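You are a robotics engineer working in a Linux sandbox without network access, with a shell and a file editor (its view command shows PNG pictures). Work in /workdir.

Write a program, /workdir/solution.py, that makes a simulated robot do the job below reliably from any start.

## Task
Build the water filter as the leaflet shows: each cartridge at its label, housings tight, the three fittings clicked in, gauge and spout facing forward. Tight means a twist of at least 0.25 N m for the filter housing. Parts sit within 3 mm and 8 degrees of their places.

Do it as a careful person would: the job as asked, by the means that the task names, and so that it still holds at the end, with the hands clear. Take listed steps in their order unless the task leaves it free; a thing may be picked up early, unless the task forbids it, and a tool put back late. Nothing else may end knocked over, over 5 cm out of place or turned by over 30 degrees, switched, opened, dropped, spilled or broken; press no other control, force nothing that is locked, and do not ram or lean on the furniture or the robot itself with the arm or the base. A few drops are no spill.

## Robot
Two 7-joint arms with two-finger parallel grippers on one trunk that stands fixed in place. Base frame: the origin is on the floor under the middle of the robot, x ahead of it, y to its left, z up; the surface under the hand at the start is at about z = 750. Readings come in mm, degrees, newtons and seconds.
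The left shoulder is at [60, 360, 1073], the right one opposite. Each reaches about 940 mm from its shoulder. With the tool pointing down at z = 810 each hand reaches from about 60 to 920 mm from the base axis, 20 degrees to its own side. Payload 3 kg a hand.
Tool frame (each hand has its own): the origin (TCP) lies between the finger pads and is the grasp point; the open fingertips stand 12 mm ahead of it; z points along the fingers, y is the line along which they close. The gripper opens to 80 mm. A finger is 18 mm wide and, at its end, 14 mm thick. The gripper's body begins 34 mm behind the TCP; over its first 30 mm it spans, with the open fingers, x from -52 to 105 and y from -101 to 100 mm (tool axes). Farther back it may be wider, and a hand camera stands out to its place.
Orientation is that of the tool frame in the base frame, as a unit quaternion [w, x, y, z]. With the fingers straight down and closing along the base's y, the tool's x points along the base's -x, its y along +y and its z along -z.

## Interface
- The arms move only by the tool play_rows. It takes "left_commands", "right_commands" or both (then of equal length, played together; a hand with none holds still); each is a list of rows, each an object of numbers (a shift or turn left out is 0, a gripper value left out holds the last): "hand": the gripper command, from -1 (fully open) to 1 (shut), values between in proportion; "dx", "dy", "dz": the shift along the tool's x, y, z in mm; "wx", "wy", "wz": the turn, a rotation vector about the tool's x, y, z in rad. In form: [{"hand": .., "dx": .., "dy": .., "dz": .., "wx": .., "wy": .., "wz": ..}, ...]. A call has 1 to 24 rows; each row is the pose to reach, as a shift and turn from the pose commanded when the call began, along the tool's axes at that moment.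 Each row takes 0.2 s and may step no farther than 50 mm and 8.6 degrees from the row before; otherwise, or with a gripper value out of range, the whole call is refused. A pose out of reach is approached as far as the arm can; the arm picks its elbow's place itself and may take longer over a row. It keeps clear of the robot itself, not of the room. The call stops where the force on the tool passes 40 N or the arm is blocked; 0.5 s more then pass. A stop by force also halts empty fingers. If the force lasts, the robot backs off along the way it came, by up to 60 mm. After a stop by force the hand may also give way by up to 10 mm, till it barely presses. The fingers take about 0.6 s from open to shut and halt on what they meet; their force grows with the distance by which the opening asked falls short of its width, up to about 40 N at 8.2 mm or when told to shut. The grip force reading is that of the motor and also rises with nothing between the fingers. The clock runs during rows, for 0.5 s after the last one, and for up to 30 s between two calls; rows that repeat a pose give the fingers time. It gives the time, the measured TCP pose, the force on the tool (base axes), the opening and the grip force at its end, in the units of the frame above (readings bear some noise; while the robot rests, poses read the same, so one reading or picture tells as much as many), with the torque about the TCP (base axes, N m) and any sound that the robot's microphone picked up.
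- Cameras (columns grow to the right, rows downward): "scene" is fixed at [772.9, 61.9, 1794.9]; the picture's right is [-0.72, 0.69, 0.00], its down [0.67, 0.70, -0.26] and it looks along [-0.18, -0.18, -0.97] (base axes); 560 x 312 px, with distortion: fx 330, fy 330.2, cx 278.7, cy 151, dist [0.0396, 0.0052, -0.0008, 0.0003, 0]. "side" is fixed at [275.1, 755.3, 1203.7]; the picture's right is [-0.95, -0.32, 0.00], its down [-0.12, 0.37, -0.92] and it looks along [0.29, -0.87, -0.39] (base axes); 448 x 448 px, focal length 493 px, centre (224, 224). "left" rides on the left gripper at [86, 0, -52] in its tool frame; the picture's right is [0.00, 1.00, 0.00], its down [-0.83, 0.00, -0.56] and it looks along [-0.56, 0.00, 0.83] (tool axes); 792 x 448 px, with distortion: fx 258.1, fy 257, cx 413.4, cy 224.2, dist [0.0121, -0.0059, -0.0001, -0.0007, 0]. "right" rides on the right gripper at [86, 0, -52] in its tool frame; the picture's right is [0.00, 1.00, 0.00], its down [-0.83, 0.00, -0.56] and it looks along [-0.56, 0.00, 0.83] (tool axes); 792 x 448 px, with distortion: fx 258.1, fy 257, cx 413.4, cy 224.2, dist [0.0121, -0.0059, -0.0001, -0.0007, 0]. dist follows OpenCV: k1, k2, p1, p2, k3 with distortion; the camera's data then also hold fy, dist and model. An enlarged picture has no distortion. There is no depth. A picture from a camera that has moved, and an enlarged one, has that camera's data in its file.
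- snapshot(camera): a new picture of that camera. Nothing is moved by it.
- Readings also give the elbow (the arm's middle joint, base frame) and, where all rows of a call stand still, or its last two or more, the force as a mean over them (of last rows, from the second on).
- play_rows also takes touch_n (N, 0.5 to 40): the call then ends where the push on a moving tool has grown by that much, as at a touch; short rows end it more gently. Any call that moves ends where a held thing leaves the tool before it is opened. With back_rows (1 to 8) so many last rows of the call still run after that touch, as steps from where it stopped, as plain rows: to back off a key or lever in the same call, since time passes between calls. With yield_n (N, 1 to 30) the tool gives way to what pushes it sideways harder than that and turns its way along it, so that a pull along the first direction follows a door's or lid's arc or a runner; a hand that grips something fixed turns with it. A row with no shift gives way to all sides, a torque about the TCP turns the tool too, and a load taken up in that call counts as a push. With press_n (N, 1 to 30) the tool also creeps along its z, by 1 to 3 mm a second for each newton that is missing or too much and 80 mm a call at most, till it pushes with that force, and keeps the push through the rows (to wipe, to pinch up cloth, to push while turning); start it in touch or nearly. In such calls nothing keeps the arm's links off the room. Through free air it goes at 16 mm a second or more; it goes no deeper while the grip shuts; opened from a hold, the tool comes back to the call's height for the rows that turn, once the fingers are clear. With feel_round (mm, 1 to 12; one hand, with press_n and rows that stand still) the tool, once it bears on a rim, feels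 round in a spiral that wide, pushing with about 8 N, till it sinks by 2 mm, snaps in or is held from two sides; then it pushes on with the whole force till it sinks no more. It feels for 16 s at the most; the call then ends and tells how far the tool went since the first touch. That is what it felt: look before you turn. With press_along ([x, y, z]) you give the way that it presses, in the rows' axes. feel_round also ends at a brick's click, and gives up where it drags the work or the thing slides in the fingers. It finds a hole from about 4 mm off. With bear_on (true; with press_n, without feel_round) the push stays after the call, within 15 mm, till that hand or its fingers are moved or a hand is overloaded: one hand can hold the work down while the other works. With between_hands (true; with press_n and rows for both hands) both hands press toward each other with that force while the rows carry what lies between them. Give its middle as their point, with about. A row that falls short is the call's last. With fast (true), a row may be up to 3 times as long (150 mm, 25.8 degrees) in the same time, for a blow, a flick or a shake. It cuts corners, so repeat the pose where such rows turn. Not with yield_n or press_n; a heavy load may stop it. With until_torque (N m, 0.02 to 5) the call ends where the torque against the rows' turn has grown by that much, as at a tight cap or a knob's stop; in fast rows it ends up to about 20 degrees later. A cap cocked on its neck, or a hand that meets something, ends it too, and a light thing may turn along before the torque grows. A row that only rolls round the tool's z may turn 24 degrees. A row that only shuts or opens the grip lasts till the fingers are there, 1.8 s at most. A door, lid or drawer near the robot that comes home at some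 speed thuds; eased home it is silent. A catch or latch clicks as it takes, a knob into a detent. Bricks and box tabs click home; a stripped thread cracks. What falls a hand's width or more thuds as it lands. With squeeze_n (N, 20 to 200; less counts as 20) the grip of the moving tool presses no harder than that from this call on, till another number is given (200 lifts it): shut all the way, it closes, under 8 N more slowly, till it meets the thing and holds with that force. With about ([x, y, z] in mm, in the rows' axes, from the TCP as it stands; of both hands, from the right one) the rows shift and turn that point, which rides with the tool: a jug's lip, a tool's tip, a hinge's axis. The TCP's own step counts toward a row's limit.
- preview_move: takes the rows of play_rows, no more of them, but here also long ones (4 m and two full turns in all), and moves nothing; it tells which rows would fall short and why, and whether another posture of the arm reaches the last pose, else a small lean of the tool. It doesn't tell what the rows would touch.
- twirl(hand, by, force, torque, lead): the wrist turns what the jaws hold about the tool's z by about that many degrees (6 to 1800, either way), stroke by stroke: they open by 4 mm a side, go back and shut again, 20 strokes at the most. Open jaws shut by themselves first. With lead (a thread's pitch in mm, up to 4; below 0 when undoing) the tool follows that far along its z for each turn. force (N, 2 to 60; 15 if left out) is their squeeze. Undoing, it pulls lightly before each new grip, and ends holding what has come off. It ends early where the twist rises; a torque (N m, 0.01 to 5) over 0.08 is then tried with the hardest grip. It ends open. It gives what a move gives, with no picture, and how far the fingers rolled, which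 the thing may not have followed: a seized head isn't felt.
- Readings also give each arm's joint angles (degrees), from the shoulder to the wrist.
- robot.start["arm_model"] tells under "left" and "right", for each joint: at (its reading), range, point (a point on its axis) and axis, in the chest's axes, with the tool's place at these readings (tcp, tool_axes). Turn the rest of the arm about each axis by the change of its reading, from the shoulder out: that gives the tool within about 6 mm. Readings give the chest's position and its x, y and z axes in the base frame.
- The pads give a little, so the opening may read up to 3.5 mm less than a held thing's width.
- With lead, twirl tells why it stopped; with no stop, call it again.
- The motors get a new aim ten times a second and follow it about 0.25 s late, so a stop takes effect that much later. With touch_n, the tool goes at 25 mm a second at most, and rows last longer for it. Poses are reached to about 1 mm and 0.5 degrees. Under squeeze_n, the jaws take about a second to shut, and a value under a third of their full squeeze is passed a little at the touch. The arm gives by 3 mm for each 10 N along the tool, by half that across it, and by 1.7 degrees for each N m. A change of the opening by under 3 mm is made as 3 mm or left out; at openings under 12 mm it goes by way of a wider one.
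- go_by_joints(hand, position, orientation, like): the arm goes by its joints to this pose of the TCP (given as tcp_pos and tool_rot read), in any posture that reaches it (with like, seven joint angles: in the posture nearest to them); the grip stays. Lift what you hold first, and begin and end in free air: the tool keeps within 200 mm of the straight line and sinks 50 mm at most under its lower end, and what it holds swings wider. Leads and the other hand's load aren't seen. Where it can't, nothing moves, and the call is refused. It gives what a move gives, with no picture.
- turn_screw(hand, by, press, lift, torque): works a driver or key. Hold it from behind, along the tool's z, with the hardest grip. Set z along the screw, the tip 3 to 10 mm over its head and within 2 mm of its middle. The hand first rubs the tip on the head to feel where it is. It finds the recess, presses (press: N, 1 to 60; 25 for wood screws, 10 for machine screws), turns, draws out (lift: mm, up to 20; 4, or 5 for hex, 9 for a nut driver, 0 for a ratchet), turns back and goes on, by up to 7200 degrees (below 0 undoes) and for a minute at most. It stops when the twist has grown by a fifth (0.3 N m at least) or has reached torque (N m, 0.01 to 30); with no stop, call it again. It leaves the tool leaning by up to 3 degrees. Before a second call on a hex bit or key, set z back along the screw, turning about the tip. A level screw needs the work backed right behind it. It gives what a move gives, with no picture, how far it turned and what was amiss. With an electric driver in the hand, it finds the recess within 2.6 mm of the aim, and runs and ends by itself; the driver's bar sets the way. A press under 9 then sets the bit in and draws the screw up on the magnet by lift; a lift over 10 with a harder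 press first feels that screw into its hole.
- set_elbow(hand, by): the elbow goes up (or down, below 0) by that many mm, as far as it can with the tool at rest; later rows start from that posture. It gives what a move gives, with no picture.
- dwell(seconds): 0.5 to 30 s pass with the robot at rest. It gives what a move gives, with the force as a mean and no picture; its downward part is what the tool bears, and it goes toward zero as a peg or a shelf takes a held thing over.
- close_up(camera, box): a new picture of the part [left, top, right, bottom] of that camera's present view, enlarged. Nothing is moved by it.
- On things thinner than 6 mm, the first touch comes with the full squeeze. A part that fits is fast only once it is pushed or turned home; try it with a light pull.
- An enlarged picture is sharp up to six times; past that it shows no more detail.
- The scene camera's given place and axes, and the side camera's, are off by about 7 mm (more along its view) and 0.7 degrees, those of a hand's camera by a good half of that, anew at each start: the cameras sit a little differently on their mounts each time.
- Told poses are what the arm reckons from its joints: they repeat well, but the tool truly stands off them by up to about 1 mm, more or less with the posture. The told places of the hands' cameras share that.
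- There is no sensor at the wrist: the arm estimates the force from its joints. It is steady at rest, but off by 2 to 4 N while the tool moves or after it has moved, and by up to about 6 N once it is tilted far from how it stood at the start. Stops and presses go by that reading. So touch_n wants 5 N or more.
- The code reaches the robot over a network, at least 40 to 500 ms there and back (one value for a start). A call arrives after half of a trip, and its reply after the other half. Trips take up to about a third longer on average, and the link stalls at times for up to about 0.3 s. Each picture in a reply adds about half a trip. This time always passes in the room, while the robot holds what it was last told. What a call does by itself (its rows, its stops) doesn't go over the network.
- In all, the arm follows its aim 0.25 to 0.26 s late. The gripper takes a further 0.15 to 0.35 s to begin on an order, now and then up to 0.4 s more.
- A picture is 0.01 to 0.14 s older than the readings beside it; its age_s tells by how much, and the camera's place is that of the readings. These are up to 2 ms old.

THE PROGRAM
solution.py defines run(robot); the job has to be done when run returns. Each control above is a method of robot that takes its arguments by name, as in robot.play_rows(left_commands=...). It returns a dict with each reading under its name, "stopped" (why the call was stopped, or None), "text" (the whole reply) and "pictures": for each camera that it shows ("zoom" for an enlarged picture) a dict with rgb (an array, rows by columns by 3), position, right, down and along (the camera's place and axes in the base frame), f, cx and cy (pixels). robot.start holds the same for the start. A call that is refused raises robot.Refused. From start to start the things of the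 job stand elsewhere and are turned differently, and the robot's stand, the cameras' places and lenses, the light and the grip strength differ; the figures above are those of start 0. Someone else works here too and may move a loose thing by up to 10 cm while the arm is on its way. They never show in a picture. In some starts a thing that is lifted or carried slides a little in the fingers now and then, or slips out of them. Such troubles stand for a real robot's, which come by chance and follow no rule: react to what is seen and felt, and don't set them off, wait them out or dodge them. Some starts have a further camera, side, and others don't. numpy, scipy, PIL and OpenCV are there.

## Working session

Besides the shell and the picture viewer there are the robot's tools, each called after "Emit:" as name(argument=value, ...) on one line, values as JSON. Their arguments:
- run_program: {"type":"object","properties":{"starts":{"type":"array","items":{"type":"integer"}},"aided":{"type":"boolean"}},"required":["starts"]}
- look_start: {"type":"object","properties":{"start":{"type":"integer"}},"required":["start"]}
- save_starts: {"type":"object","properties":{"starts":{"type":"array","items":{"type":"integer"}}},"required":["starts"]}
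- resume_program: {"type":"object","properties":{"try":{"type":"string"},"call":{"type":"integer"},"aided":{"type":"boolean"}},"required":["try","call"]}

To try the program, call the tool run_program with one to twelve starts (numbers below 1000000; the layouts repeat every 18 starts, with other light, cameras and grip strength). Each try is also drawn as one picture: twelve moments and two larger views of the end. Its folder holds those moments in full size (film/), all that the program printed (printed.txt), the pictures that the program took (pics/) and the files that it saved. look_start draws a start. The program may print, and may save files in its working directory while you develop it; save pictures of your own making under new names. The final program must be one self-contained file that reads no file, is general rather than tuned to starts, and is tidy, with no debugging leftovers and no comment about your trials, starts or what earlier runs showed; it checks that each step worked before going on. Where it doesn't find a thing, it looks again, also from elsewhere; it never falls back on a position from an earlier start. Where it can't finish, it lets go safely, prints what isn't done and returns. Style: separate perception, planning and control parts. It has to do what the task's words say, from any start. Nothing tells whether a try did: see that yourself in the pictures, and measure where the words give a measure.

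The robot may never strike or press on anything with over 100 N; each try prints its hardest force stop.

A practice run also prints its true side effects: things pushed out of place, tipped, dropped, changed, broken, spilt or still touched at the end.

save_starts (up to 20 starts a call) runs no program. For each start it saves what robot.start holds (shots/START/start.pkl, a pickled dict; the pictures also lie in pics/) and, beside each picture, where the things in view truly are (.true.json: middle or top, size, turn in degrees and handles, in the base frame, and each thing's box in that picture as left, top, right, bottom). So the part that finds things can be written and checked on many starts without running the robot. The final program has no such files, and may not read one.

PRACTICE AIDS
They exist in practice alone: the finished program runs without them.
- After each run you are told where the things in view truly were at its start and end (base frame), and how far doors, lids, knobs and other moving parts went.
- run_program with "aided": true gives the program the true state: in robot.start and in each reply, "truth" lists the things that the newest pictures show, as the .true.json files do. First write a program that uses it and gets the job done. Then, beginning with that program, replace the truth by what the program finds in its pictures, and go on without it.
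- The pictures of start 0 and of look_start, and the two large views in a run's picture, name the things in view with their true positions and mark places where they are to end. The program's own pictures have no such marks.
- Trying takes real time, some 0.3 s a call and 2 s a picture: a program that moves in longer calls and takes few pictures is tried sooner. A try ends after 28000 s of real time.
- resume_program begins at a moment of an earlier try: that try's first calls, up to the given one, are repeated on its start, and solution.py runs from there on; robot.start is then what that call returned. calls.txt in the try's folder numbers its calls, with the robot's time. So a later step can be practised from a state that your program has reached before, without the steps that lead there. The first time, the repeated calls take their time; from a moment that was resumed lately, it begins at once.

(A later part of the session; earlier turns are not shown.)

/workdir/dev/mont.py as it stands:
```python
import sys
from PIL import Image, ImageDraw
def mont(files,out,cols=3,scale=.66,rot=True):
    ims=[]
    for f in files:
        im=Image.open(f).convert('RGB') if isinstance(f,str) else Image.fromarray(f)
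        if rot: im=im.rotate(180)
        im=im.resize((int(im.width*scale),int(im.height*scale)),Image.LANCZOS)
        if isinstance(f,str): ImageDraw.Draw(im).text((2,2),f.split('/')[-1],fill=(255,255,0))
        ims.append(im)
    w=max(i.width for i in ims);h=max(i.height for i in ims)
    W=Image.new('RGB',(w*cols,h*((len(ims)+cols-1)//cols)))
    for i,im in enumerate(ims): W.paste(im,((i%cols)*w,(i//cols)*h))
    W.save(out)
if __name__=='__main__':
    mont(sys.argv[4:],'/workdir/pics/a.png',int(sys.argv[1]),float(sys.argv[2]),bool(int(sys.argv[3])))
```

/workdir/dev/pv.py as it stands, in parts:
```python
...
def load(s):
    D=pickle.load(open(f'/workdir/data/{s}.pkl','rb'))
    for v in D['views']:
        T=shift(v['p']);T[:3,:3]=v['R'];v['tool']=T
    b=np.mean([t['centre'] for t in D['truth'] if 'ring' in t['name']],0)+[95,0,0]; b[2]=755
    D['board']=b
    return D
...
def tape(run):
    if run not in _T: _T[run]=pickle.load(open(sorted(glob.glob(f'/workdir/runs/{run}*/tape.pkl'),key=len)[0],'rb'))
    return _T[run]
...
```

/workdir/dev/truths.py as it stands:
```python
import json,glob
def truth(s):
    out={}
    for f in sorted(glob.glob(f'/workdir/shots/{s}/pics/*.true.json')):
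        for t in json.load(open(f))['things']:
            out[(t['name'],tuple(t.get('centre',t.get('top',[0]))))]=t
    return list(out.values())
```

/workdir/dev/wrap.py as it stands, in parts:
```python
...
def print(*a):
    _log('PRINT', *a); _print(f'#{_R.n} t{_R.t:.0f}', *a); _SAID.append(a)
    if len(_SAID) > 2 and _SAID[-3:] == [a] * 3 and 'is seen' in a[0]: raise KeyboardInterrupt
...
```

```bash
cd /workdir && sed -n 95,150p runs/034_start112/calls.txt | tr '\n' ';'; python - <<'E'
import json
for n in ('144_zoom','146_zoom','157_left'):
    d=json.load(open(f'/workdir/runs/034_start112/pics/{n}.json')); print(n,{k:d[k] for k in d if k in('position','along','t','time')})
E
cat src/22_kinds.py
```

```text
95 189.4 s play_rows;96 194.7 s play_rows;97 195.6 s play_rows;98 196.9 s play_rows;99 198.4 s play_rows;100 201.2 s play_rows;101 201.4 s close_up;102 201.8 s close_up;103 203.1 s play_rows;104 205.7 s play_rows;105 207.0 s play_rows;106 208.5 s play_rows;107 209.6 s play_rows;108 210.5 s play_rows;109 211.8 s play_rows;110 214.8 s play_rows;111 216.7 s play_rows;112 218.9 s play_rows;113 219.1 s close_up;114 219.5 s close_up;115 223.5 s play_rows;116 223.7 s preview_move;117 224.0 s preview_move;118 227.1 s play_rows;119 228.4 s play_rows;120 228.7 s close_up;121 230.1 s play_rows;122 230.6 s close_up;123 231.8 s play_rows;124 236.5 s play_rows;125 238.3 s play_rows;126 239.9 s play_rows;127 242.9 s play_rows;128 244.3 s play_rows;129 245.6 s play_rows;130 248.8 s play_rows;131 251.9 s play_rows;132 252.2 s snapshot;133 254.2 s play_rows;134 254.5 s snapshot;135 256.9 s play_rows;136 257.1 s snapshot;137 260.1 s play_rows;138 262.2 s play_rows;139 262.4 s snapshot;140 264.1 s play_rows;141 264.3 s snapshot;142 297.6 s play_rows;143 297.9 s preview_move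;144 298.1 s preview_move;145 301.0 s play_rows;146 303.4 s play_rows;147 303.6 s close_up;148 304.9 s play_rows;149 305.2 s close_up;150 306.4 s play_rows;144_zoom {'position': [741.6, 378.0, 892.5], 'along': [0.4473, -0.7791, -0.4391]}
146_zoom {'position': [802.7, 412.9, 893.4], 'along': [0.4477, -0.7809, -0.4355]}
157_left {'position': [572.6, -72.5, 1061.1], 'along': [0.5107, 0.2425, -0.8249]}

# What stands about: in the board's frame, and in the base's.
LEAFLET = shift(183, -240, -5) @ turn(Y, -54.1)  # its x runs up the sheet
FURNITURE = [
    Block((-170, -350, -1), (170, 350, 0)),
    Block((0, -212, 0), (330, 212, 1), LEAFLET),
    Block((328, 40, 380), (450, 290, 400)),  # the water dispenser
    Block((70, -580, 0), (110, -375, 14)),  # a toothbrush
    Rod(np.array([90, -623, 0]), np.array([90, -623, 260]), 75),  # a spray bottle
    *[Block(rail + (-34, -12.5, 0), rail + (34, 12.5, 7.5)) for rail in RAILS],
    *[Rod(spot, spot + 14 * Z, 10) for spot in HOLDERS.values()]]
BASE_SOLIDS = [
    Block((-73.5, -160, -1), (43.5, 160, 0)),
    *[Rod(seat, seat + height * Z, radius) for seat in SEATS for height, radius in ((14, 23.5), (30, 7))],
    *[Rod(port, port + 13.5 * Z, 10) for port in PORTS.values()]]

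# A grasp is the tool's pose in a part's frame; slant is the angle between fingers and part.
# A grasp with a risk is used only where it has to be.
Grasp = namedtuple("Grasp", "pose width opening slant risk")
RING_WALL = 4.5


def grasps(points, slants, width, opening, spins=(0,), rolls=(0,), risk=0):
    """Grasps at points of a part, spun about the part's axis and rolled about the tool's."""
    return [Grasp(turn(Z, spin) @ shift(point) @ turn(Y, -slant) @ DOWN @ turn(Z, roll + side),
                  width, opening, abs(slant), risk)
            for point, slant, spin, roll, side in itertools.product(points, slants, spins, rolls, (0, 180))]


def fingertip_depth(slant):
    """How far slanted fingers reach below the TCP."""
    return 12 * math.cos(math.radians(slant)) + 9 * math.sin(math.radians(slant))


def pinches(rests, marks, width, opening, risk=0, steepest=48):
    """Grasps on a thin part that lies flat, at marks (x, z, turn from crosswise) on it and leaning either way."""
    leans = (0, 25, -25, steepest, -steepest)
    return [Grasp(inverse(rest) @ at_height(shift(carry(rest, (x, 0, z))), fingertip_depth(abs(lean)) + 1.5)
                  @ turn(Z, yaw) @ shift(lean / 16, 0, 0) @ turn(Y, lean) @ DOWN @ turn(Z, side),
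                  width, opening, 90, risk + abs(lean) / 20)
            for rest, (x, z, yaw), lean, side in itertools.product(rests, marks, leans, (0, 180))]


@dataclass(eq=False)
class Kind:
    """A sort of part.  Its z runs from the end that goes in first to the other end."""
    name: str
    shape: Shape
    key: np.ndarray  # its telltale colour,
    spot: np.ndarray  # and a point that has this colour
    middle: np.ndarray
    size: float
    rests: list  # poses in which it lies still on a surface at z = 0
    grasps: list
    count: int = 1
    round: bool = True  # whether a turn about its z makes no difference
    stem: bool = False  # whether it is a fitting, which stands only in a holder
    reversible: bool = False  # whether its ends are alike

    def symmetries(self):
        ends = [SAME, around(self.middle, turn(X, 180))][:1 + self.reversible]
        return np.array([end @ turn(Z, spin) for end in ends for spin in (range(0, 360, 10) if self.round else [0])])

    def outline(self):
        return np.vstack([solid.skin(6) for solid in self.shape.solids or [Rod(-2 * Z, 2 * Z, 28.5)]])


def lying(height, roll=0, dip=0):
    return shift(0, 0, height) @ turn(Y, 90 + dip) @ turn(Z, roll)


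def cartridge(name, key):
    return Kind(name, cartridge_shape(key), key, 45 * Z, 38.15 * Z, 76, [SAME, lying(20)],
                grasps([61 * Z], (0, 15, 30, 45, 55), 39, 58) + grasps([48 * Z], (70, 90), 39, 56)
                + grasps([(-7, 0, 66)], (45, 60), 39, 47, risk=2)
                + grasps([(-7, 0, z) for z in (42, 66)], (90,), 39, 47, risk=2)
                + grasps([(-9, 0, 38.15)], (90,), 75.5, 80, rolls=(90,), risk=4), reversible=True)


RINGS = Kind("ring", RING, RED, 0 * Z, 0 * Z, 56, [shift(0, 0, 10), shift(0, 0, 2)], [
    grasp for slant in (0, 10, 20) for y in (26.3, -26.3)
    for grasp in grasps([(0, y, fingertip_depth(slant) - 1.3)], [slant], RING_WALL, 16)]
    + grasps([8.5 * Z], (0, 18), 55.5, 64, risk=5), count=3)
SEDIMENT, CARBON, MINERAL = cartridge("sediment", BEIGE), cartridge("carbon", DARK), cartridge("mineral", GREEN)
CAPS = Kind("cap", CAP, BLUE, 8 * Z, 6 * Z, 46, [SAME], [
    grasp for slant in (0, 12, 24)
    for grasp in grasps([(fingertip_depth(slant) + 1.5) * Z], [slant], 45, 60)], count=3)
HOUSINGS = Kind("housing", housing_shape(), PALE_BLUE, 47 * Z, 47.5 * Z, 95, [SAME, lying(28, dip=0.6)],
                grasps([79 * Z], (0, 15, 30), 54, 68) + grasps([(-2, 0, 82)], (40, 50), 54, 68)
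                + grasps([(-2, 0, z) for z in (28, 47, 66)], (70, 90), 54, 66)
                + grasps([(-8.5, 0, z) for z in (23, 47, 76)], (90,), 54, 62, risk=2), count=3)
IN_HOLDER = shift(0, 0, 1)
GAUGE_LYING, CONNECTOR_LYING = [lying(8.6, 0, 0.6), lying(8.6, 180, 0.6)], [lying(9, dip=2)]
SPOUT_LYING = [lying(7.5, 90, 1), lying(7.5, -90, 1)]
GAUGE = Kind("gauge", gauge_shape(), BRASS, 14 * Z, 31 * Z, 62, [IN_HOLDER, *GAUGE_LYING],
             grasps([50 * Z], (0, 15, 28), 16, 30, (90, -90)) + grasps([(-7.5, 0, 45)], (45,), 37.5, 50, (0, 180))
             + pinches(GAUGE_LYING, [(0, 43.5, yaw) for yaw in range(-45, 46, 15)], 37.5, 48)
             + grasps([(-6, 0, 14)], (90,), 16, 26, (0, 180)) + pinches(GAUGE_LYING, [(0, 31.2, 90)], 62, 71, 3),
             round=False, stem=True)
CONNECTOR = Kind("connector", connector_shape(), ORANGE, 23 * Z, 23 * Z, 46, [IN_HOLDER, *CONNECTOR_LYING],
                 grasps([31 * Z], (0, 15, 30), 15.5, 28) + grasps([(-7.5, 0, 30)], (45,), 15.5, 28)
                 + pinches(CONNECTOR_LYING, [(0, 10, 0), (0, 21, 0), (0, 32, 0)], 15.8, 25)
                 + pinches(CONNECTOR_LYING, [(0, 23, 90)], 45, 54, 1), stem=True)
SPOUT = Kind("spout", spout_shape(), LIGHT, np.array([-28, 0, 114]), np.array([-27, 0, 59]), 118,
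             [IN_HOLDER, *SPOUT_LYING],
             grasps([(-4, 0, 99)], (0, 15, -15, 30), 9.5, 26) + grasps([(-9.2, 0, 34)], (45,), 14.5, 28, (90, -90))
             + pinches(SPOUT_LYING, [(0, 26, 0), (0, 35, 0)], 14.5, 26, steepest=42)
             + pinches(SPOUT_LYING, [(0, 58, 0), (0, 78, 0), (-32, 113.2, 90), (-58.1, 90, 0)], 9.8, 20, 2, 42),
             round=False, stem=True)
CARTRIDGES = [SEDIMENT, CARBON, MINERAL]
KINDS = [RINGS, CAPS, CONNECTOR, MINERAL, HOUSINGS, GAUGE, CARBON, SEDIMENT, SPOUT]


def in_holder(kind, pose):
    return kind.stem and pose[2, 2] > 0.5


@dataclass(eq=False)
class Part:
    kind: Kind
    pose: np.ndarray
    score: float = 1.0

    @property
    def middle(self):
        return carry(self.pose, self.kind.middle)

    @property
    def upright(self):
        return self.pose[2, 2] > 0.85

    @property
    def solids(self):
        return [solid.at(self.pose) for solid in self.kind.shape.solids]

    @property
    def outline(self):
        return carry(self.pose, self.kind.outline)


OPEN, PLACED, DONE = "open", "placed", "done"  # a placed part has yet to be made fast and checked


@dataclass(eq=False)
class Goal:
    """A part's place on the base: heights are those of the part's lower end."""
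    kind: Kind
    spot: np.ndarray
    entry: float  # where it meets what it goes onto,
    landing: float  # where it is let go,
    home: float  # and where it ends
    state: str = OPEN
    turned: float = 0  # how far a housing has been screwed

    @property
    def play(self):
        """A part that stops less than this above its landing is past the entry."""
        return min(0.6 * (self.entry - self.landing), 20)

    def pose(self, base, height):
        return base @ shift(self.spot + height * Z)

    def part(self, base):
        return Part(self.kind, self.pose(base, self.home if self.state == DONE else self.landing))


def leaflet_steps(labels):
    """The leaflet's steps in their order; within a step the order is free."""
    return [
        [Goal(RINGS, seat, 32, 15.5, 2) for seat in SEATS],
        [Goal(kind, seat, 30, 14, 14) for kind, seat in zip(labels[::-1], SEATS[::-1])],
        [Goal(CAPS, seat, 90, 81, 81) for seat in SEATS[::-1]],
        [Goal(HOUSINGS, seat, 93, 12, 4.5) for seat in SEATS],
        [Goal(kind, PORTS[kind.name], 14, 2, 1) for kind in (GAUGE, CONNECTOR)],
        [Goal(SPOUT, PORTS["spout"], 14, 2, 1)]]
```

```bash
cd /workdir; ls runs | sed 's/_start/ /' | awk '{a[$1]=a[$1]" "$2} END{for(k in a) print k":"a[k]}' | sort | tail -16; for d in $(grep -l "DROP" runs/*/printed.txt); do echo "== $d"; cut -c1-110 $d | tr '\n' ';' | cut -c1-900; echo; done
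```

```text
019: 1
020: 1
021: 1
022: 36 37 38 39 40 41 42 43 44 45 47 48
023: 46 49 50 51 52 53
024: 54 55 56 57 58 59 60 61 62 63 64 65
025: 55
026: 55
027: 63
028: 66 67 68 69 70 71 82 83 84 85 87 89
029: 0 13 3
030: 66
031: 1 16 2 7
032: 66
033: 102 103 90 91 92 93 94 95 96 97 98 99
034: 100 101 104 105 106 107 108 109 110 111 112 113
== runs/024_start54/printed.txt
#74 t147 Setback: DROP ring row 5/12 at [612.0, -5.0, 843.0].;#144 t279 Setback: the ring is not seated.;#165 t341 Setback: the ring is not seated.;#185 t400 Setback: the ring is not seated.;#205 t460 Setback: the ring is not seated.;#225 t520 Setback: the ring is not seated.;#246 t581 Setback: the ring is not seated.;#266 t639 Setback: the ring is not seated.;#288 t701 Setback: the ring is not seated.;#308 t762 Setback: the ring is not seated.;#330 t830 Setback: the ring is not seated.;#362 t909 Setback: the fingers did not close on the mineral.;#454 t1065 Setback: DROP cap row 9/18 at [626.0, -27.0, 905.0].;#503 t1168 Setback: DROP cap row 9/18 at [632.0, 44.0, 905.0].;#556 t1273 Setback: DROP cap row 3/15 at [613.0, 83.0, 890.0].;#613 t1400 Setback: DROP housing row 25/29 at [590.0, -340.0, 806.0].;#720 t1643 Setback: DROP housing row 27/36 at [590.0, -328.0, 825.0].;#830 t1881 Setbac

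== runs/024_start55/printed.txt
#74 t140 Setback: DROP ring row 8/12 at [689.0, -100.0, 843.0].;#99 t205 Setback: the ring is not seated.;#120 t266 Setback: the ring is not seated.;#141 t329 Setback: the ring is not seated.;#162 t387 Setback: the ring is not seated.;#183 t448 Setback: the ring is not seated.;#204 t510 Setback: the ring is not seated.;#225 t572 Setback: the ring is not seated.;#246 t633 Setback: the ring is not seated.;#269 t694 Setback: the ring is not seated.;#290 t758 Setback: the ring is not seated.;#312 t822 Setback: the ring is not seated.;#333 t884 Setback: the ring is not seated.;#355 t950 Setback: the ring is not seated.;#376 t1014 Setback: the ring is not seated.;#399 t1085 Setback: the ring is not seated.;#421 t1153 Setback: the ring is not seated.;#443 t1217 Setback: the ring is not seated.;#464 t1282 Setback: the ring is not seated.;#487 t1352 Setback: the ring is not seated.;#509 t1416 Set

== runs/024_start56/printed.txt
#103 t189 Setback: DROP ring row 4/12 at [689.0, -92.0, 844.0].;#162 t306 Setback: DROP mineral row 9/19 at [790.0, 7.0, 891.0].;#220 t419 Setback: no mineral is seen where a hand can take it.;#233 t438 Setback: no mineral is seen where a hand can take it.;#245 t486 Setback: no mineral is seen where a hand can take it.;#257 t534 Setback: no mineral is seen where a hand can take it.;#269 t583 Setback: no mineral is seen where a hand can take it.;#282 t632 Setback: no mineral is seen where a hand can take it.;#294 t680 Setback: no mineral is seen where a hand can take it.;#306 t727 Setback: no mineral is seen where a hand can take it.;#318 t775 Setback: no mineral is seen where a hand can take it.;#330 t824 Setback: no mineral is seen where a hand can take it.;#342 t873 Setback: no mineral is seen where a hand can take it.;#354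 t921 Setback: no mineral is seen where a hand can take it.;#36

== runs/024_start57/printed.txt
#97 t176 Setback: DROP ring row 11/14 at [664.0, -55.0, 845.0].;#170 t315 Setback: DROP carbon row 10/15 at [671.0, 46.0, 903.0].;#197 t382 Setback: DROP sediment row 5/11 at [693.0, 157.0, 893.0].;#234 t456 Setback: no carbon is seen where a hand can take it.;#247 t474 Setback: no carbon is seen where a hand can take it.;#259 t522 Setback: no carbon is seen where a hand can take it.;#271 t568 Setback: no carbon is seen where a hand can take it.;#283 t615 Setback: no carbon is seen where a hand can take it.;#296 t665 Setback: no carbon is seen where a hand can take it.;#308 t712 Setback: no carbon is seen where a hand can take it.;#320 t756 Setback: no carbon is seen where a hand can take it.;#333 t803 Setback: no carbon is seen where a hand can take it.;#345 t849 Setback: no carbon is seen where a hand can take it.;#357 t895 Setback: no carbon is seen where a hand can take it.;#369 t939

== runs/024_start58/printed.txt
#99 t216 Setback: DROP ring row 6/12 at [789.0, -36.0, 845.0].;#151 t342 Setback: DROP mineral row 1/19 at [859.0, 282.0, 845.0].;#200 t458 Setback: DROP carbon row 8/15 at [807.0, 62.0, 893.0].;#330 t724 Setback: DROP cap row 13/19 at [809.0, -44.0, 907.0].;#379 t842 Setback: DROP cap row 2/15 at [722.0, 270.0, 811.0].;#416 t934 Setback: no cap is seen where a hand can take it.;#428 t956 Setback: no cap is seen where a hand can take it.;#440 t1010 Setback: no cap is seen where a hand can take it.;#452 t1061 Setback: no cap is seen where a hand can take it.;#465 t1115 Setback: no cap is seen where a hand can take it.;#477 t1167 Setback: no cap is seen where a hand can take it.;#489 t1219 Setback: no cap is seen where a hand can take it.;#501 t1271 Setback: no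 cap is seen where a hand can take it.;#513 t1324 Setback: no cap is seen where a hand can take it.;#525 t1375 Setback: no cap is s

== runs/024_start59/printed.txt
#74 t158 Setback: DROP ring row 3/12 at [654.0, -8.0, 826.0].;#129 t264 Setback: the fingers did not close on the ring.;#222 t435 Setback: DROP sediment row 0/11 at [840.0, 144.0, 862.0].;#294 t580 Setback: DROP cap row 10/18 at [761.0, 19.0, 908.0].;#374 t766 Setback: the cap does not go into its place.;#429 t883 Setback: DROP cap row 9/15 at [759.0, 36.0, 910.0].;#443 t903 Setback: no cap is seen where a hand can take it.;#455 t950 Setback: no cap is seen where a hand can take it.;#467 t999 Setback: no cap is seen where a hand can take it.;#480 t1053 Setback: no cap is seen where a hand can take it.;#492 t1103 Setback: no cap is seen where a hand can take it.;#504 t1153 Setback: no cap is seen where a hand can take it.;#517 t1203 Setback: no cap is seen where a hand can take it.;#529 t1253 Setback: no cap is seen where a hand can take it.;#541 t1302 Setback: no cap is seen where a hand

== runs/024_start60/printed.txt
#126 t230 Setback: DROP mineral row 11/19 at [821.0, 58.0, 892.0].;#154 t305 Setback: DROP carbon row 5/14 at [805.0, 169.0, 892.0].;#181 t377 Setback: DROP sediment row 1/11 at [888.0, 241.0, 861.0].;#204 t444 Setback: the carbon is not where it was.;#241 t530 Setback: no mineral is seen where a hand can take it.;#261 t590 Setback: the carbon is not where it was.;#274 t610 Setback: no mineral is seen where a hand can take it.;#286 t660 Setback: no mineral is seen where a hand can take it.;#309 t756 Setback: the fingers did not close on the carbon.;#324 t782 Setback: no mineral is seen where a hand can take it.;#336 t830 Setback: no mineral is seen where a hand can take it.;#356 t923 Setback: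 the carbon is not where it was.;#369 t944 Setback: no mineral is seen where a hand can take it.;#381 t994 Setback: no mineral is seen where a hand can take it.;#393 t1041 Setback: no mineral is seen

== runs/024_start61/printed.txt
#126 t230 Setback: DROP mineral row 13/19 at [678.0, -59.0, 892.0].;#154 t303 Setback: DROP carbon row 9/15 at [670.0, 28.0, 892.0].;#230 t444 Setback: no mineral is seen where a hand can take it.;#244 t466 Setback: no mineral is seen where a hand can take it.;#256 t511 Setback: no mineral is seen where a hand can take it.;#268 t558 Setback: no mineral is seen where a hand can take it.;#280 t605 Setback: no mineral is seen where a hand can take it.;#292 t652 Setback: no mineral is seen where a hand can take it.;#304 t699 Setback: no mineral is seen where a hand can take it.;#316 t744 Setback: no mineral is seen where a hand can take it.;#328 t792 Setback: no mineral is seen where a hand can take it.;#340 t838 Setback: no mineral is seen where a hand can take it.;#352 t884 Setback: no mineral is seen where a hand can take it.;#365 t934 Setback: no mineral is seen where a hand can take it.

== runs/024_start62/printed.txt
#49 t107 Setback: DROP ring row 9/12 at [771.0, 116.0, 843.0].;#73 t176 Setback: the ring is not seated.;#97 t244 Setback: the fingers met something beside the ring.;#135 t327 Setback: the ring is not seated.;#157 t393 Setback: the ring is not seated.;#179 t458 Setback: the ring is not seated.;#201 t520 Setback: the ring is not seated.;#224 t587 Setback: the ring is not seated.;#246 t650 Setback: the ring is not seated.;#268 t713 Setback: the ring is not seated.;#316 t809 Setback: no ring is seen where a hand can take it.;#329 t827 Setback: no ring is seen where a hand can take it.;#341 t872 Setback: no ring is seen where a hand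 can take it.;#353 t920 Setback: no ring is seen where a hand can take it.;#365 t968 Setback: no ring is seen where a hand can take it.;#378 t1018 Setback: no ring is seen where a hand can take it.;#390 t1066 Setback: no ring is seen where a hand can take it.;#402

== runs/024_start63/printed.txt
#72 t142 Setback: DROP ring row 2/12 at [585.0, -9.0, 813.0].;#125 t253 Setback: DROP ring row 10/12 at [716.0, -33.0, 843.0].;#177 t365 Setback: DROP mineral row 15/19 at [712.0, -72.0, 891.0].;#235 t476 Setback: no mineral is seen where a hand can take it.;#248 t496 Setback: no mineral is seen where a hand can take it.;#260 t541 Setback: no mineral is seen where a hand can take it.;#272 t588 Setback: no mineral is seen where a hand can take it.;#284 t637 Setback: no mineral is seen where a hand can take it.;#296 t686 Setback: no mineral is seen where a hand can take it.;#308 t732 Setback: no mineral is seen where a hand can take it.;#320 t780 Setback: no mineral is seen where a hand can take it.;#332 t826 Setback: no mineral is seen where a hand can take it.;#344 t874 Setback: no mineral is seen where a hand can take it.;#357 t925 Setback: no mineral is seen where a hand can take it.;#

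== runs/024_start64/printed.txt
#147 t248 Setback: DROP carbon row 7/15 at [758.0, 31.0, 892.0].;#246 t430 Setback: DROP sediment row 1/12 at [716.0, 188.0, 856.0].;#296 t531 Setback: DROP cap row 8/19 at [673.0, 18.0, 904.0].;#346 t630 Setback: DROP cap row 0/17 at [760.0, 264.0, 806.0].;#395 t728 Setback: DROP cap row 5/15 at [707.0, 137.0, 876.0].;#498 t942 Setback: DROP housing row 5/19 at [791.0, -257.0, 912.0].;#524 t1006 Setback: a part slipped out of the fingers.;#645 t1246 Setback: DROP housing row 19/31 at [720.0, -298.0, 862.0].;#735 t1440 Setback: DROP gauge row 12/39 at [558.0, 215.0, 821.0].;#832 t1630 Setback: DROP connector row 3/12 at [596.0, 58.0, 797.0].;#908 t1768 Setback: DROP spout row 2/11 at [659.0, -240.0, 887.0].;#949 t1851 The water filter is built.;calls 949 pics 200 t 1851 cpu 559;

== runs/024_start65/printed.txt
#164 t315 Setback: DROP sediment row 0/12 at [781.0, 194.0, 837.0].;#235 t473 Setback: DROP cap row 13/20 at [670.0, -29.0, 904.0].;#310 t628 Setback: the cap does not come free.;#325 t656 Setback: no cap is seen where a hand can take it.;#337 t707 Setback: no cap is seen where a hand can take it.;#349 t757 Setback: no cap is seen where a hand can take it.;#361 t806 Setback: no cap is seen where a hand can take it.;#373 t855 Setback: no cap is seen where a hand can take it.;#385 t904 Setback: no cap is seen where a hand can take it.;#397 t956 Setback: no cap is seen where a hand can take it.;#409 t1008 Setback: no cap is seen where a hand can take it.;#421 t1058 Setback: no cap is seen where a hand can take it.;#433 t1109 Setback: no cap is seen where a hand can take it.;#446 t1161 Setback: no cap is seen where a hand can take it.;#458 t1210 Setback: no cap is seen where a hand can take 

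== runs/031_start1/printed.txt
#46 t103 Setback: DROP spout row 5/11 at [622.0, -242.0, 914.0].;#93 t197 Setback: the spout is not where it was.;#121 t267 Setback: the fingers met something beside the spout.;#164 t372 Setback: the spout is not where it was.;#190 t444 Setback: the fingers met something beside the spout.;#213 t508 Setback: the fingers met something beside the spout.;#215 t514 Not done: spout, gauge, connector, ring, ring, ring, mineral, carbon, sediment, cap, cap, cap, housi;calls 215 pics 66 t 514 cpu 372;

== runs/031_start2/printed.txt
#34 t60 Setback: no spout is seen where a hand can take it.;#58 t156 Setback: DROP spout row 4/11 at [701.0, -206.0, 914.0].;#151 t327 Setback: DROP gauge row 4/14 at [659.0, 158.0, 862.0].;#181 t407 Setback: DROP connector row 18/27 at [706.0, 131.0, 864.0].;#244 t539 Setback: no gauge is seen where a hand can take it.;#257 t560 Setback: no gauge is seen where a hand can take it.;#269 t611 Setback: no gauge is seen where a hand can take it.;#269 t611 dev stop;calls 269 pics 73 t 611 cpu 446;

== runs/031_start7/printed.txt
#46 t108 Setback: DROP spout row 1/11 at [537.0, -206.0, 887.0].;#101 t227 Setback: DROP gauge row 8/21 at [434.0, 48.0, 797.0].;#183 t406 Setback: a part slipped out of the fingers.;#230 t520 dev stop;calls 230 pics 55 t 520 cpu 159;
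```

```bash
cd /workdir && cat dev/pv.py; cat dev/plan1.py; python - <<'E'
import pickle,re,glob
for s,kind in ((56,'mineral'),(57,'carbon'),(58,'cap'),(59,'cap'),(60,'mineral'),(61,'mineral'),(62,'ring'),(63,'mineral'),(65,'cap')):
    T=pickle.load(open(f'runs/024_start{s}/tape.pkl','rb'))
    seen={}
    for name,k,r in T['tape'][-26:]:
        if isinstance(r,str): continue
        for t in r.get('truth') or []:
            if kind in t['name'] or 'base' in t['name']: seen[(t['name'],tuple(t.get('centre',t.get('top',()))))]=t
    print(s,kind)
    for k,t in seen.items(): print('   ',{a:b for a,b in t.items() if a not in('box','handles')})
E
```

```text
import sys,glob,pickle,time,types,os
import numpy as np,cv2
sys.path.insert(0,'/workdir/dev')
from mont import mont
np.set_printoptions(precision=2,suppress=True,linewidth=200)
exec(''.join(open(f).read() for f in sorted(glob.glob('/workdir/src/*.py'))))
STARTS=[18,20,21,22,23,25,28,33]
def load(s):
    D=pickle.load(open(f'/workdir/data/{s}.pkl','rb'))
    for v in D['views']:
        T=shift(v['p']);T[:3,:3]=v['R'];v['tool']=T
    b=np.mean([t['centre'] for t in D['truth'] if 'ring' in t['name']],0)+[95,0,0]; b[2]=755
    D['board']=b
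    return D
def draw(view,items,k=1):
    im=np.clip((np.exp(view.tones[0])-.12)*95,0,255).astype(np.uint8)
    if k!=1: im=cv2.resize(im,None,fx=k,fy=k,interpolation=cv2.INTER_CUBIC)
    for shape,pose in items:
        if pose is None: continue
        e=shape.edges(pose,view.eye,view.blockers)
        for u in (view.project(e.points)[0]+.5)*k-.5:
            if np.all(abs(u)<5000): cv2.circle(im,(int(u[0]*16),int(u[1]*16)),20,(255,255,0),-1,cv2.LINE_AA,4)
    return im
def show(ims,cols=3,scale=.64): mont(ims,'/workdir/pics/a.png',cols,scale,True)
def truth_of(D,kind):
    return [t for t in D['truth'] if {'cap':'end cap'}.get(kind.name,kind.name) in t['name']]
def cmp(D,part,off=0):
    t=min(truth_of(D,part.kind),key=lambda t:norm(part.middle-t['centre']))
    return t,part.middle-off-t['centre']
KN={k.name:k for k in KINDS}
_T={}
def tape(run):
    if run not in _T: _T[run]=pickle.load(open(sorted(glob.glob(f'/workdir/runs/{run}*/tape.pkl'),key=len)[0],'rb'))
    return _T[run]
def full(v,T):
    if isinstance(v,list): return [full(x,T) for x in v]
    if not isinstance(v,tuple): return v
    if v[0]=='view':
        p=list(T['tape'][v[1]][2]['pictures'].values())[0]
        w=View(dict(p,rgb=cv2.imdecode(p['rgb'],1)),v[2],SAME,[Rod(*b) for b in v[4]]);w.camera=v[3];w.eye=place(v[3]);return w
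    if v[0]=='kind': return KN[v[1]]
    if v[0]=='part': return Part(KN[v[1]],*v[2:])
    if v[0]=='rod': return Rod(*v[1:])
    if v[0]=='match': return Match(*v[1:])
    if v[0]=='bench': return Bench(*v[1:])
    if v[0]=='shape':
        s=Shape(v[1],v[2]);s.fixed,s.round,s.solids=v[3].astype(float),v[4].astype(float),[Rod(*b) for b in v[5]];return s
def fits(run,name=None,ns=None):
    T=tape(run)
    for f in T['fits']:
        if (name is None or f['name'] in name) and (ns is None or f['n'] in ns):
            yield types.SimpleNamespace(name=f['name'],n=f['n'],args=full(f['args'],T),result=full(f['result'],T),truth=f['truth'],run=run)
def true_mid(f,kind,near):
    c=[t for t in f.truth if {'cap':'end cap'}.get(kind.name,kind.name) in t['name']]
    return np.array(min(c,key=lambda t:norm(near-t['centre']))['centre']) if c else np.full(3,np.nan)
def picture(f,before=False):
    a=f.args
    if f.name=='look_closely': return draw(a[1][0],[(a[0].kind.shape,a[0].pose if before else f.result.pose)])
    if f.name=='look_at_held': return draw(a[-1],[(a[0].shape,a[-1].tool@(a[1] if before else f.result.pose))])
    if f.name in('look_at_seated','look_at_facing'): return draw(a[2],[(a[0].shape,a[1] if before else f.result.pose)])
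    if f.name=='locate': return draw(a[3],[(a[0],a[1] if before else f.result.pose)])
import io as _io
class _U(pickle.Unpickler):
    def persistent_load(s, i): return KN[i]
def _unplain(v, memo):
    if isinstance(v, tuple) and v and isinstance(v[0], str) and v[0] == '@':
        if v[2] not in memo: memo[v[2]] = globals()[v[1]](**{a: _unplain(b, memo) for a, b in v[3].items()})
        return memo[v[2]]
    if isinstance(v, (list, tuple)): return type(v)(_unplain(x, memo) for x in v)
    if isinstance(v, dict): return {a: _unplain(b, memo) for a, b in v.items()}
    return v
def state(run,n):
    T=tape(run);n=max(k for k in T['states'] if k<=n)
    st=_U(_io.BytesIO(T['states'][n])).load();j=_unplain(st['job'],{})
    pl=Planner({s:np.add(T['start']['chest position'],T['start']['arm_model'][s]['point'][0]) for s in SIDES});pl.shunned=st['shunned']
    return j['world'],pl
from pv import *
from truths import truth
SH={'left':np.array([60,360,1073.]),'right':np.array([60,-360,1073.])}
def world(s,flip=0):
    t=truth(s); b=np.mean([x['centre'] for x in t if 'ring' in x['name']],0)+[95,0,0]; b[2]=755
    bench=Bench(shift(b),shift(b+[66,0,26])); parts=[]
    for k in KINDS:
        for x in t:
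            if {'cap':'end cap','ring':'sealing ring'}.get(k.name,k.name) in x['name']:
                c=np.array(x['centre'])
                if x['tilt']>45: pose=bench.resting(k,k.rests[1],c,x['yaw']+180*flip)
                elif k is SPOUT: pose=shift(b+HOLDERS['spout']+[0,0,1])
                else: R=turn(Y,x['tilt'] if x['tilt']>3 else 0); pose=shift(c)@R@shift(-k.middle)
                parts.append(Part(k,pose))
    return bench,parts
def lean(T): return f"{angle_between(T[:3,2],-Z):.0f}"
if __name__=='__main__':
  for s in map(int,sys.argv[2:]):
    bench,loose=world(s,int(sys.argv[1])); P=Planner(SH); placed=[]; t0=time.time(); out=[]
    for step in leaflet_steps(CARTRIDGES):
        step=list(step); n=0
        while step and n<12:
            n+=1
            for g in step:
                ms=[P.next_move(p,g,bench,[o for o in loose+placed if o is not p]) for p in loose if p.kind is g.kind]
                m=min(ms,key=lambda m:m.cost)
                if np.isfinite(m.cost): break
            else: out.append(f'FAIL {g.kind.name} {[place(p.pose)-place(bench.board) for p in loose if p.kind is g.kind]}'); break
            txt=f"{m.part.kind.name[:3]}{m.side[0].upper()}{m.cost:.0f}"+(f"[s{m.grasp.slant} {lean(m.pick)}>{lean(m.drop)}]" if m.grasp.slant or m.cost>5 else '')
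            if m.goal: loose.remove(m.part); placed.append(Part(g.kind,g.pose(bench.base,g.home))); step.remove(g)
            else: m.part.pose=m.drop@inverse(m.grasp.pose); txt+=f"@{'up' if m.part.upright else 'ly'}({m.part.middle[0]-bench.board[0,3]:.0f},{m.part.middle[1]-bench.board[1,3]:.0f})"
            out.append(txt)
    print(s,place(bench.board)[:2],*out,f'{time.time()-t0:.0f}s',flush=True)
56 mineral
    {'name': 'mineral cartridge', 'centre': [843.0, 73.0, 775.0], 'size': [39.0, 39.0, 76.0], 'yaw': -95.0, 'tilt': 91, 'foot_top_z': [755.0, 794.0]}
57 carbon
    {'name': 'carbon cartridge', 'centre': [931.0, 133.0, 770.0], 'size': [39.0, 39.0, 76.0], 'yaw': 16.0, 'tilt': 90, 'foot_top_z': [743.0, 797.0]}
58 cap
    {'name': 'end cap', 'centre': [800.0, -32.0, 801.0], 'size': [46.0, 46.0, 12.0], 'yaw': 46.0, 'tilt': 130, 'foot_top_z': [773.0, 829.0]}
    {'name': 'end cap', 'centre': [807.0, 100.0, 868.0], 'size': [46.0, 46.0, 12.0], 'yaw': -139.0, 'tilt': 0, 'foot_top_z': [862.0, 874.0]}
    {'name': 'end cap', 'centre': [807.0, 15.0, 868.0], 'size': [46.0, 46.0, 12.0], 'yaw': -20.0, 'tilt': 0, 'foot_top_z': [862.0, 874.0]}
59 cap
    {'name': 'end cap', 'centre': [753.0, 59.0, 877.0], 'size': [46.0, 46.0, 12.0], 'yaw': 142.0, 'tilt': 180, 'foot_top_z': [871.0, 883.0]}
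    {'name': 'end cap', 'centre': [757.0, -35.0, 868.0], 'size': [46.0, 46.0, 12.0], 'yaw': -10.0, 'tilt': 0, 'foot_top_z': [862.0, 874.0]}
    {'name': 'end cap', 'centre': [757.0, -119.0, 868.0], 'size': [46.0, 46.0, 12.0], 'yaw': -121.0, 'tilt': 0, 'foot_top_z': [862.0, 874.0]}
60 mineral
    {'name': 'mineral cartridge', 'centre': [925.0, 72.0, 772.0], 'size': [39.0, 39.0, 76.0], 'yaw': -23.0, 'tilt': 86, 'foot_top_z': [746.0, 799.0]}
61 mineral
    {'name': 'mineral cartridge', 'centre': [737.0, -37.0, 775.0], 'size': [39.0, 39.0, 76.0], 'yaw': -148.0, 'tilt': 90, 'foot_top_z': [751.0, 799.0]}
62 ring
    {'name': 'sealing ring', 'centre': [750.0, 147.0, 793.0], 'size': [56.0, 56.0, 4.0], 'yaw': 58.0, 'tilt': 20, 'foot_top_z': [778.0, 808.0]}
    {'name': 'sealing ring', 'centre': [758.0, 150.0, 783.0], 'size': [56.0, 56.0, 4.0], 'yaw': -50.0, 'tilt': 0, 'foot_top_z': [781.0, 785.0]}
    {'name': 'sealing ring', 'centre': [758.0, 65.0, 783.0], 'size': [56.0, 56.0, 4.0], 'yaw': -76.0, 'tilt': 0, 'foot_top_z': [781.0, 785.0]}
63 mineral
    {'name': 'mineral cartridge', 'centre': [808.0, -48.0, 775.0], 'size': [39.0, 39.0, 76.0], 'yaw': 174.0, 'tilt': 90, 'foot_top_z': [752.0, 798.0]}
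    {'name': 'filter base', 'centre': [692.0, 15.0, 783.0], 'size': [320.0, 117.0, 56.0], 'yaw': -90.0, 'tilt': 0, 'foot_top_z': [755.0, 811.0]}
65 cap
    {'name': 'end cap', 'centre': [690.0, -38.0, 789.0], 'size': [46.0, 46.0, 12.0], 'yaw': 172.0, 'tilt': 173, 'foot_top_z': [780.0, 799.0]}
    {'name': 'end cap', 'centre': [657.0, 14.0, 868.0], 'size': [46.0, 46.0, 12.0], 'yaw': 113.0, 'tilt': 0, 'foot_top_z': [862.0, 874.0]}
    {'name': 'end cap', 'centre': [656.0, -70.0, 868.0], 'size': [46.0, 46.0, 12.0], 'yaw': -70.0, 'tilt': 0, 'foot_top_z': [862.0, 874.0]}
    {'name': 'filter base', 'centre': [641.0, 15.0, 783.0], 'size': [320.0, 117.0, 56.0], 'yaw': -90.0, 'tilt': 0, 'foot_top_z': [755.0, 811.0]}
```

```bash
cd /workdir && for s in 105 113 108 106; do echo "== $s"; ls runs/034_start$s/pics | grep png | sed 's/.png//; s/_zoom//' | tr '\n' ' '; echo; done; cat dev/mont.py
```

```text
== 105
000_left 000_right 000_scene 000_side 001_left 002_right 006 009 011 014 016 019_left 021_left 023_left 027 030 032 035 037 040_right 042_right 049 052 060 061 072 073 080 082 091 092 104 105 111 113 121 122 134 135 141 144 151 152 158 159 164 166 173 174 180 181 186 188 195 196 205 206 212 215 223 224 230 231 236 238 246 247 254 255 259 261 269 270 276 277 284 286 292 293 303 342 344 352 361 363 369 370 380 421 423 429 432 440_left 442_left 444_left 448_right 450_right 457 460 467 475 477 484 485 493 553 555 564 565 574 576 582 583 601 603 610 621 623 631 632 649 652 658 659 662 
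== 113
000_left 000_right 000_scene 000_side 001_left 002_right 006 009 011 014 016 019_left 021_left 023_left 028 030 033 035 038 040_right 042_right 050 052 061 062 073 074 081 083 091 092 103 104 109 111 120 121 131 132 139 141 148 149 156 157 162 164 171 172 179 180 184 187 192_left 194_left 197_left 200_right 202_right 208 210 218 219 229 230 236 238 246 247 254 255 262 265 273 274 281 282 286 288 296 297 303 304 311 313 319 320 330 372 375 381 391 393 400 409 411 417 418 427 488 491 497 508 510 517 525 527 534 535 544 583 585 592 602 605 614 615 624 626 632 633 653 656 663 664 684 686 692 693 696 
== 108
000_left 000_right 000_scene 000_side 001_left 002_right 006 009 011 014 016 019_left 021_left 023_left 027 030 032 035 037 040_right 042_right 049 052 061 062 073 074 081 083 093 094 106 107 112 114 123 124 136 137 141_left 143_left 146_left 149_right 151_right 157 159 170_left 172_left 175_left 178_right 180_right 186 188 200_left 202_left 204_left 207_right 209_right 215 217 228_left 230_left 232_left 235_right 237_right 240 245 246 252 254 261 262 268 269 273 275 283_left 285_left 287_left 290_right 292_right 299 301 306 307 313 314 319 321 328 329 335 336 341 343 351 352 358 359 363 365 373 374 380 381 385 387 394 395 402 403 409 411 419 428 431 439 447 449 455 456 467 505 508 516 527 530 537 545 547 554 555 563 627 629 633 635 642 651 653 659 660 668 708 710 719 728 730 738 739 748 750 757 758 775 777 784 795 797 804 805 825 827 833 834 840 
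== 106
000_left 000_right 000_scene 000_side 001_left 002_right 006 009 011 014 016 019_left 021_left 024_left 028 030 033 035 038 040_right 043_right 050 053 062 063 075 076 082 084 092 093 104 105 111 113 120 121 132 133 138 140 147 148 156 157 161 164 175_left 177_left 179_left 183_right 185_right 192 194 201 202 209 210 214 217 223 224 231 232 237 239 251_left 253_left 255_left 259_right 261_right 268 270 278 279 285 286 290 292 299 300 306 307 311 313 323_left 325_left 327_left 330_right 332_right 339 341 348 349 355 356 362 364 371 372 381 422 424 430 431 440 479 481 486 488 494 505 508 515 524 527 533 534 542 596 598 607 608 620 622 629 630 647 649 656 666 668 677 678 696 698 704 705 711 
import sys
from PIL import Image, ImageDraw
def mont(files,out,cols=3,scale=.66,rot=True):
    ims=[]
    for f in files:
        im=Image.open(f).convert('RGB') if isinstance(f,str) else Image.fromarray(f)
        if rot: im=im.rotate(180)
        im=im.resize((int(im.width*scale),int(im.height*scale)),Image.LANCZOS)
        if isinstance(f,str): ImageDraw.Draw(im).text((2,2),f.split('/')[-1],fill=(255,255,0))
        ims.append(im)
    w=max(i.width for i in ims);h=max(i.height for i in ims)
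    W=Image.new('RGB',(w*cols,h*((len(ims)+cols-1)//cols)))
    for i,im in enumerate(ims): W.paste(im,((i%cols)*w,(i//cols)*h))
    W.save(out)
if __name__=='__main__':
    mont(sys.argv[4:],'/workdir/pics/a.png',int(sys.argv[1]),float(sys.argv[2]),bool(int(sys.argv[3])))
```

```bash
cd /workdir && r=runs/034_start; python dev/mont.py 3 .55 1 ${r}105/pics/429_zoom.png ${r}105/pics/432_zoom.png ${r}105/pics/448_right.png ${r}105/pics/457_zoom.png ${r}105/pics/460_zoom.png ${r}113/pics/184_zoom.png ${r}113/pics/187_zoom.png ${r}113/pics/194_left.png ${r}108/pics/137_zoom.png
```

```text
(no output)
```

View /workdir/pics/a.png

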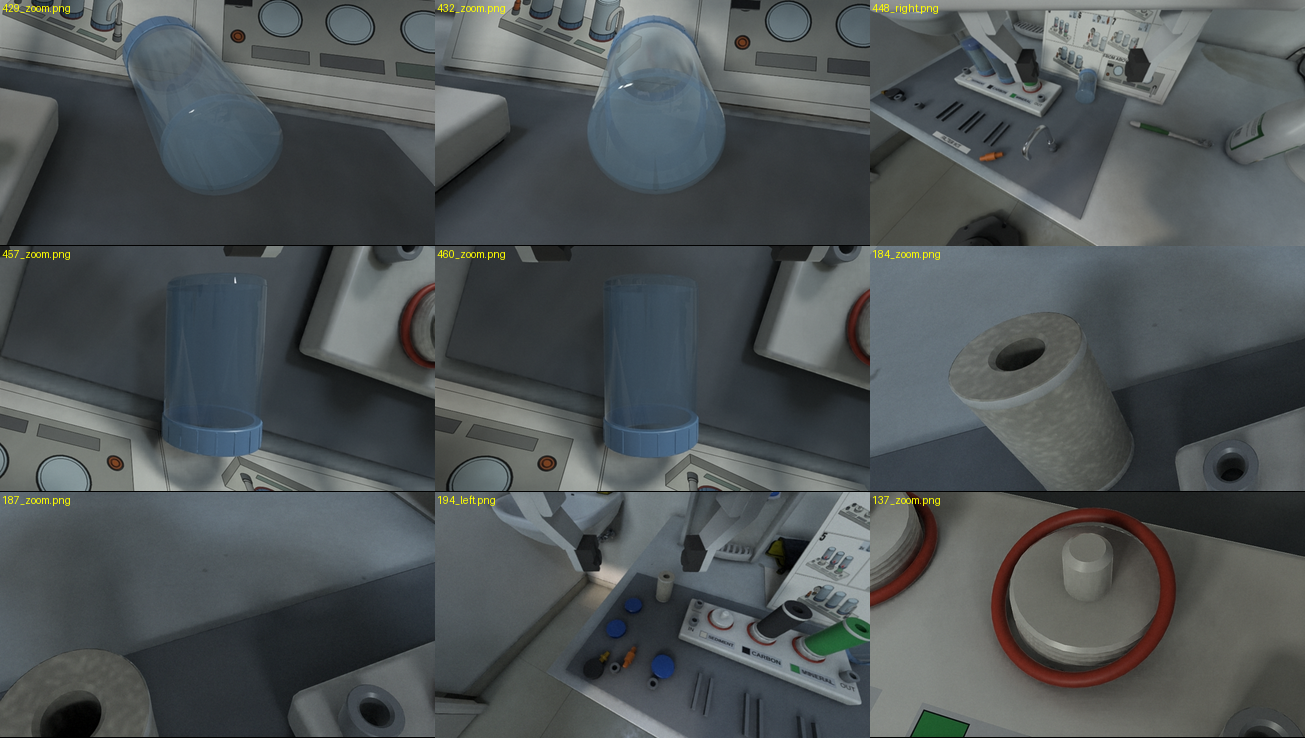

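```bash
cd /workdir && python dev/build.py setbacks=4 tmax=1700
```

```text
(no output)
```

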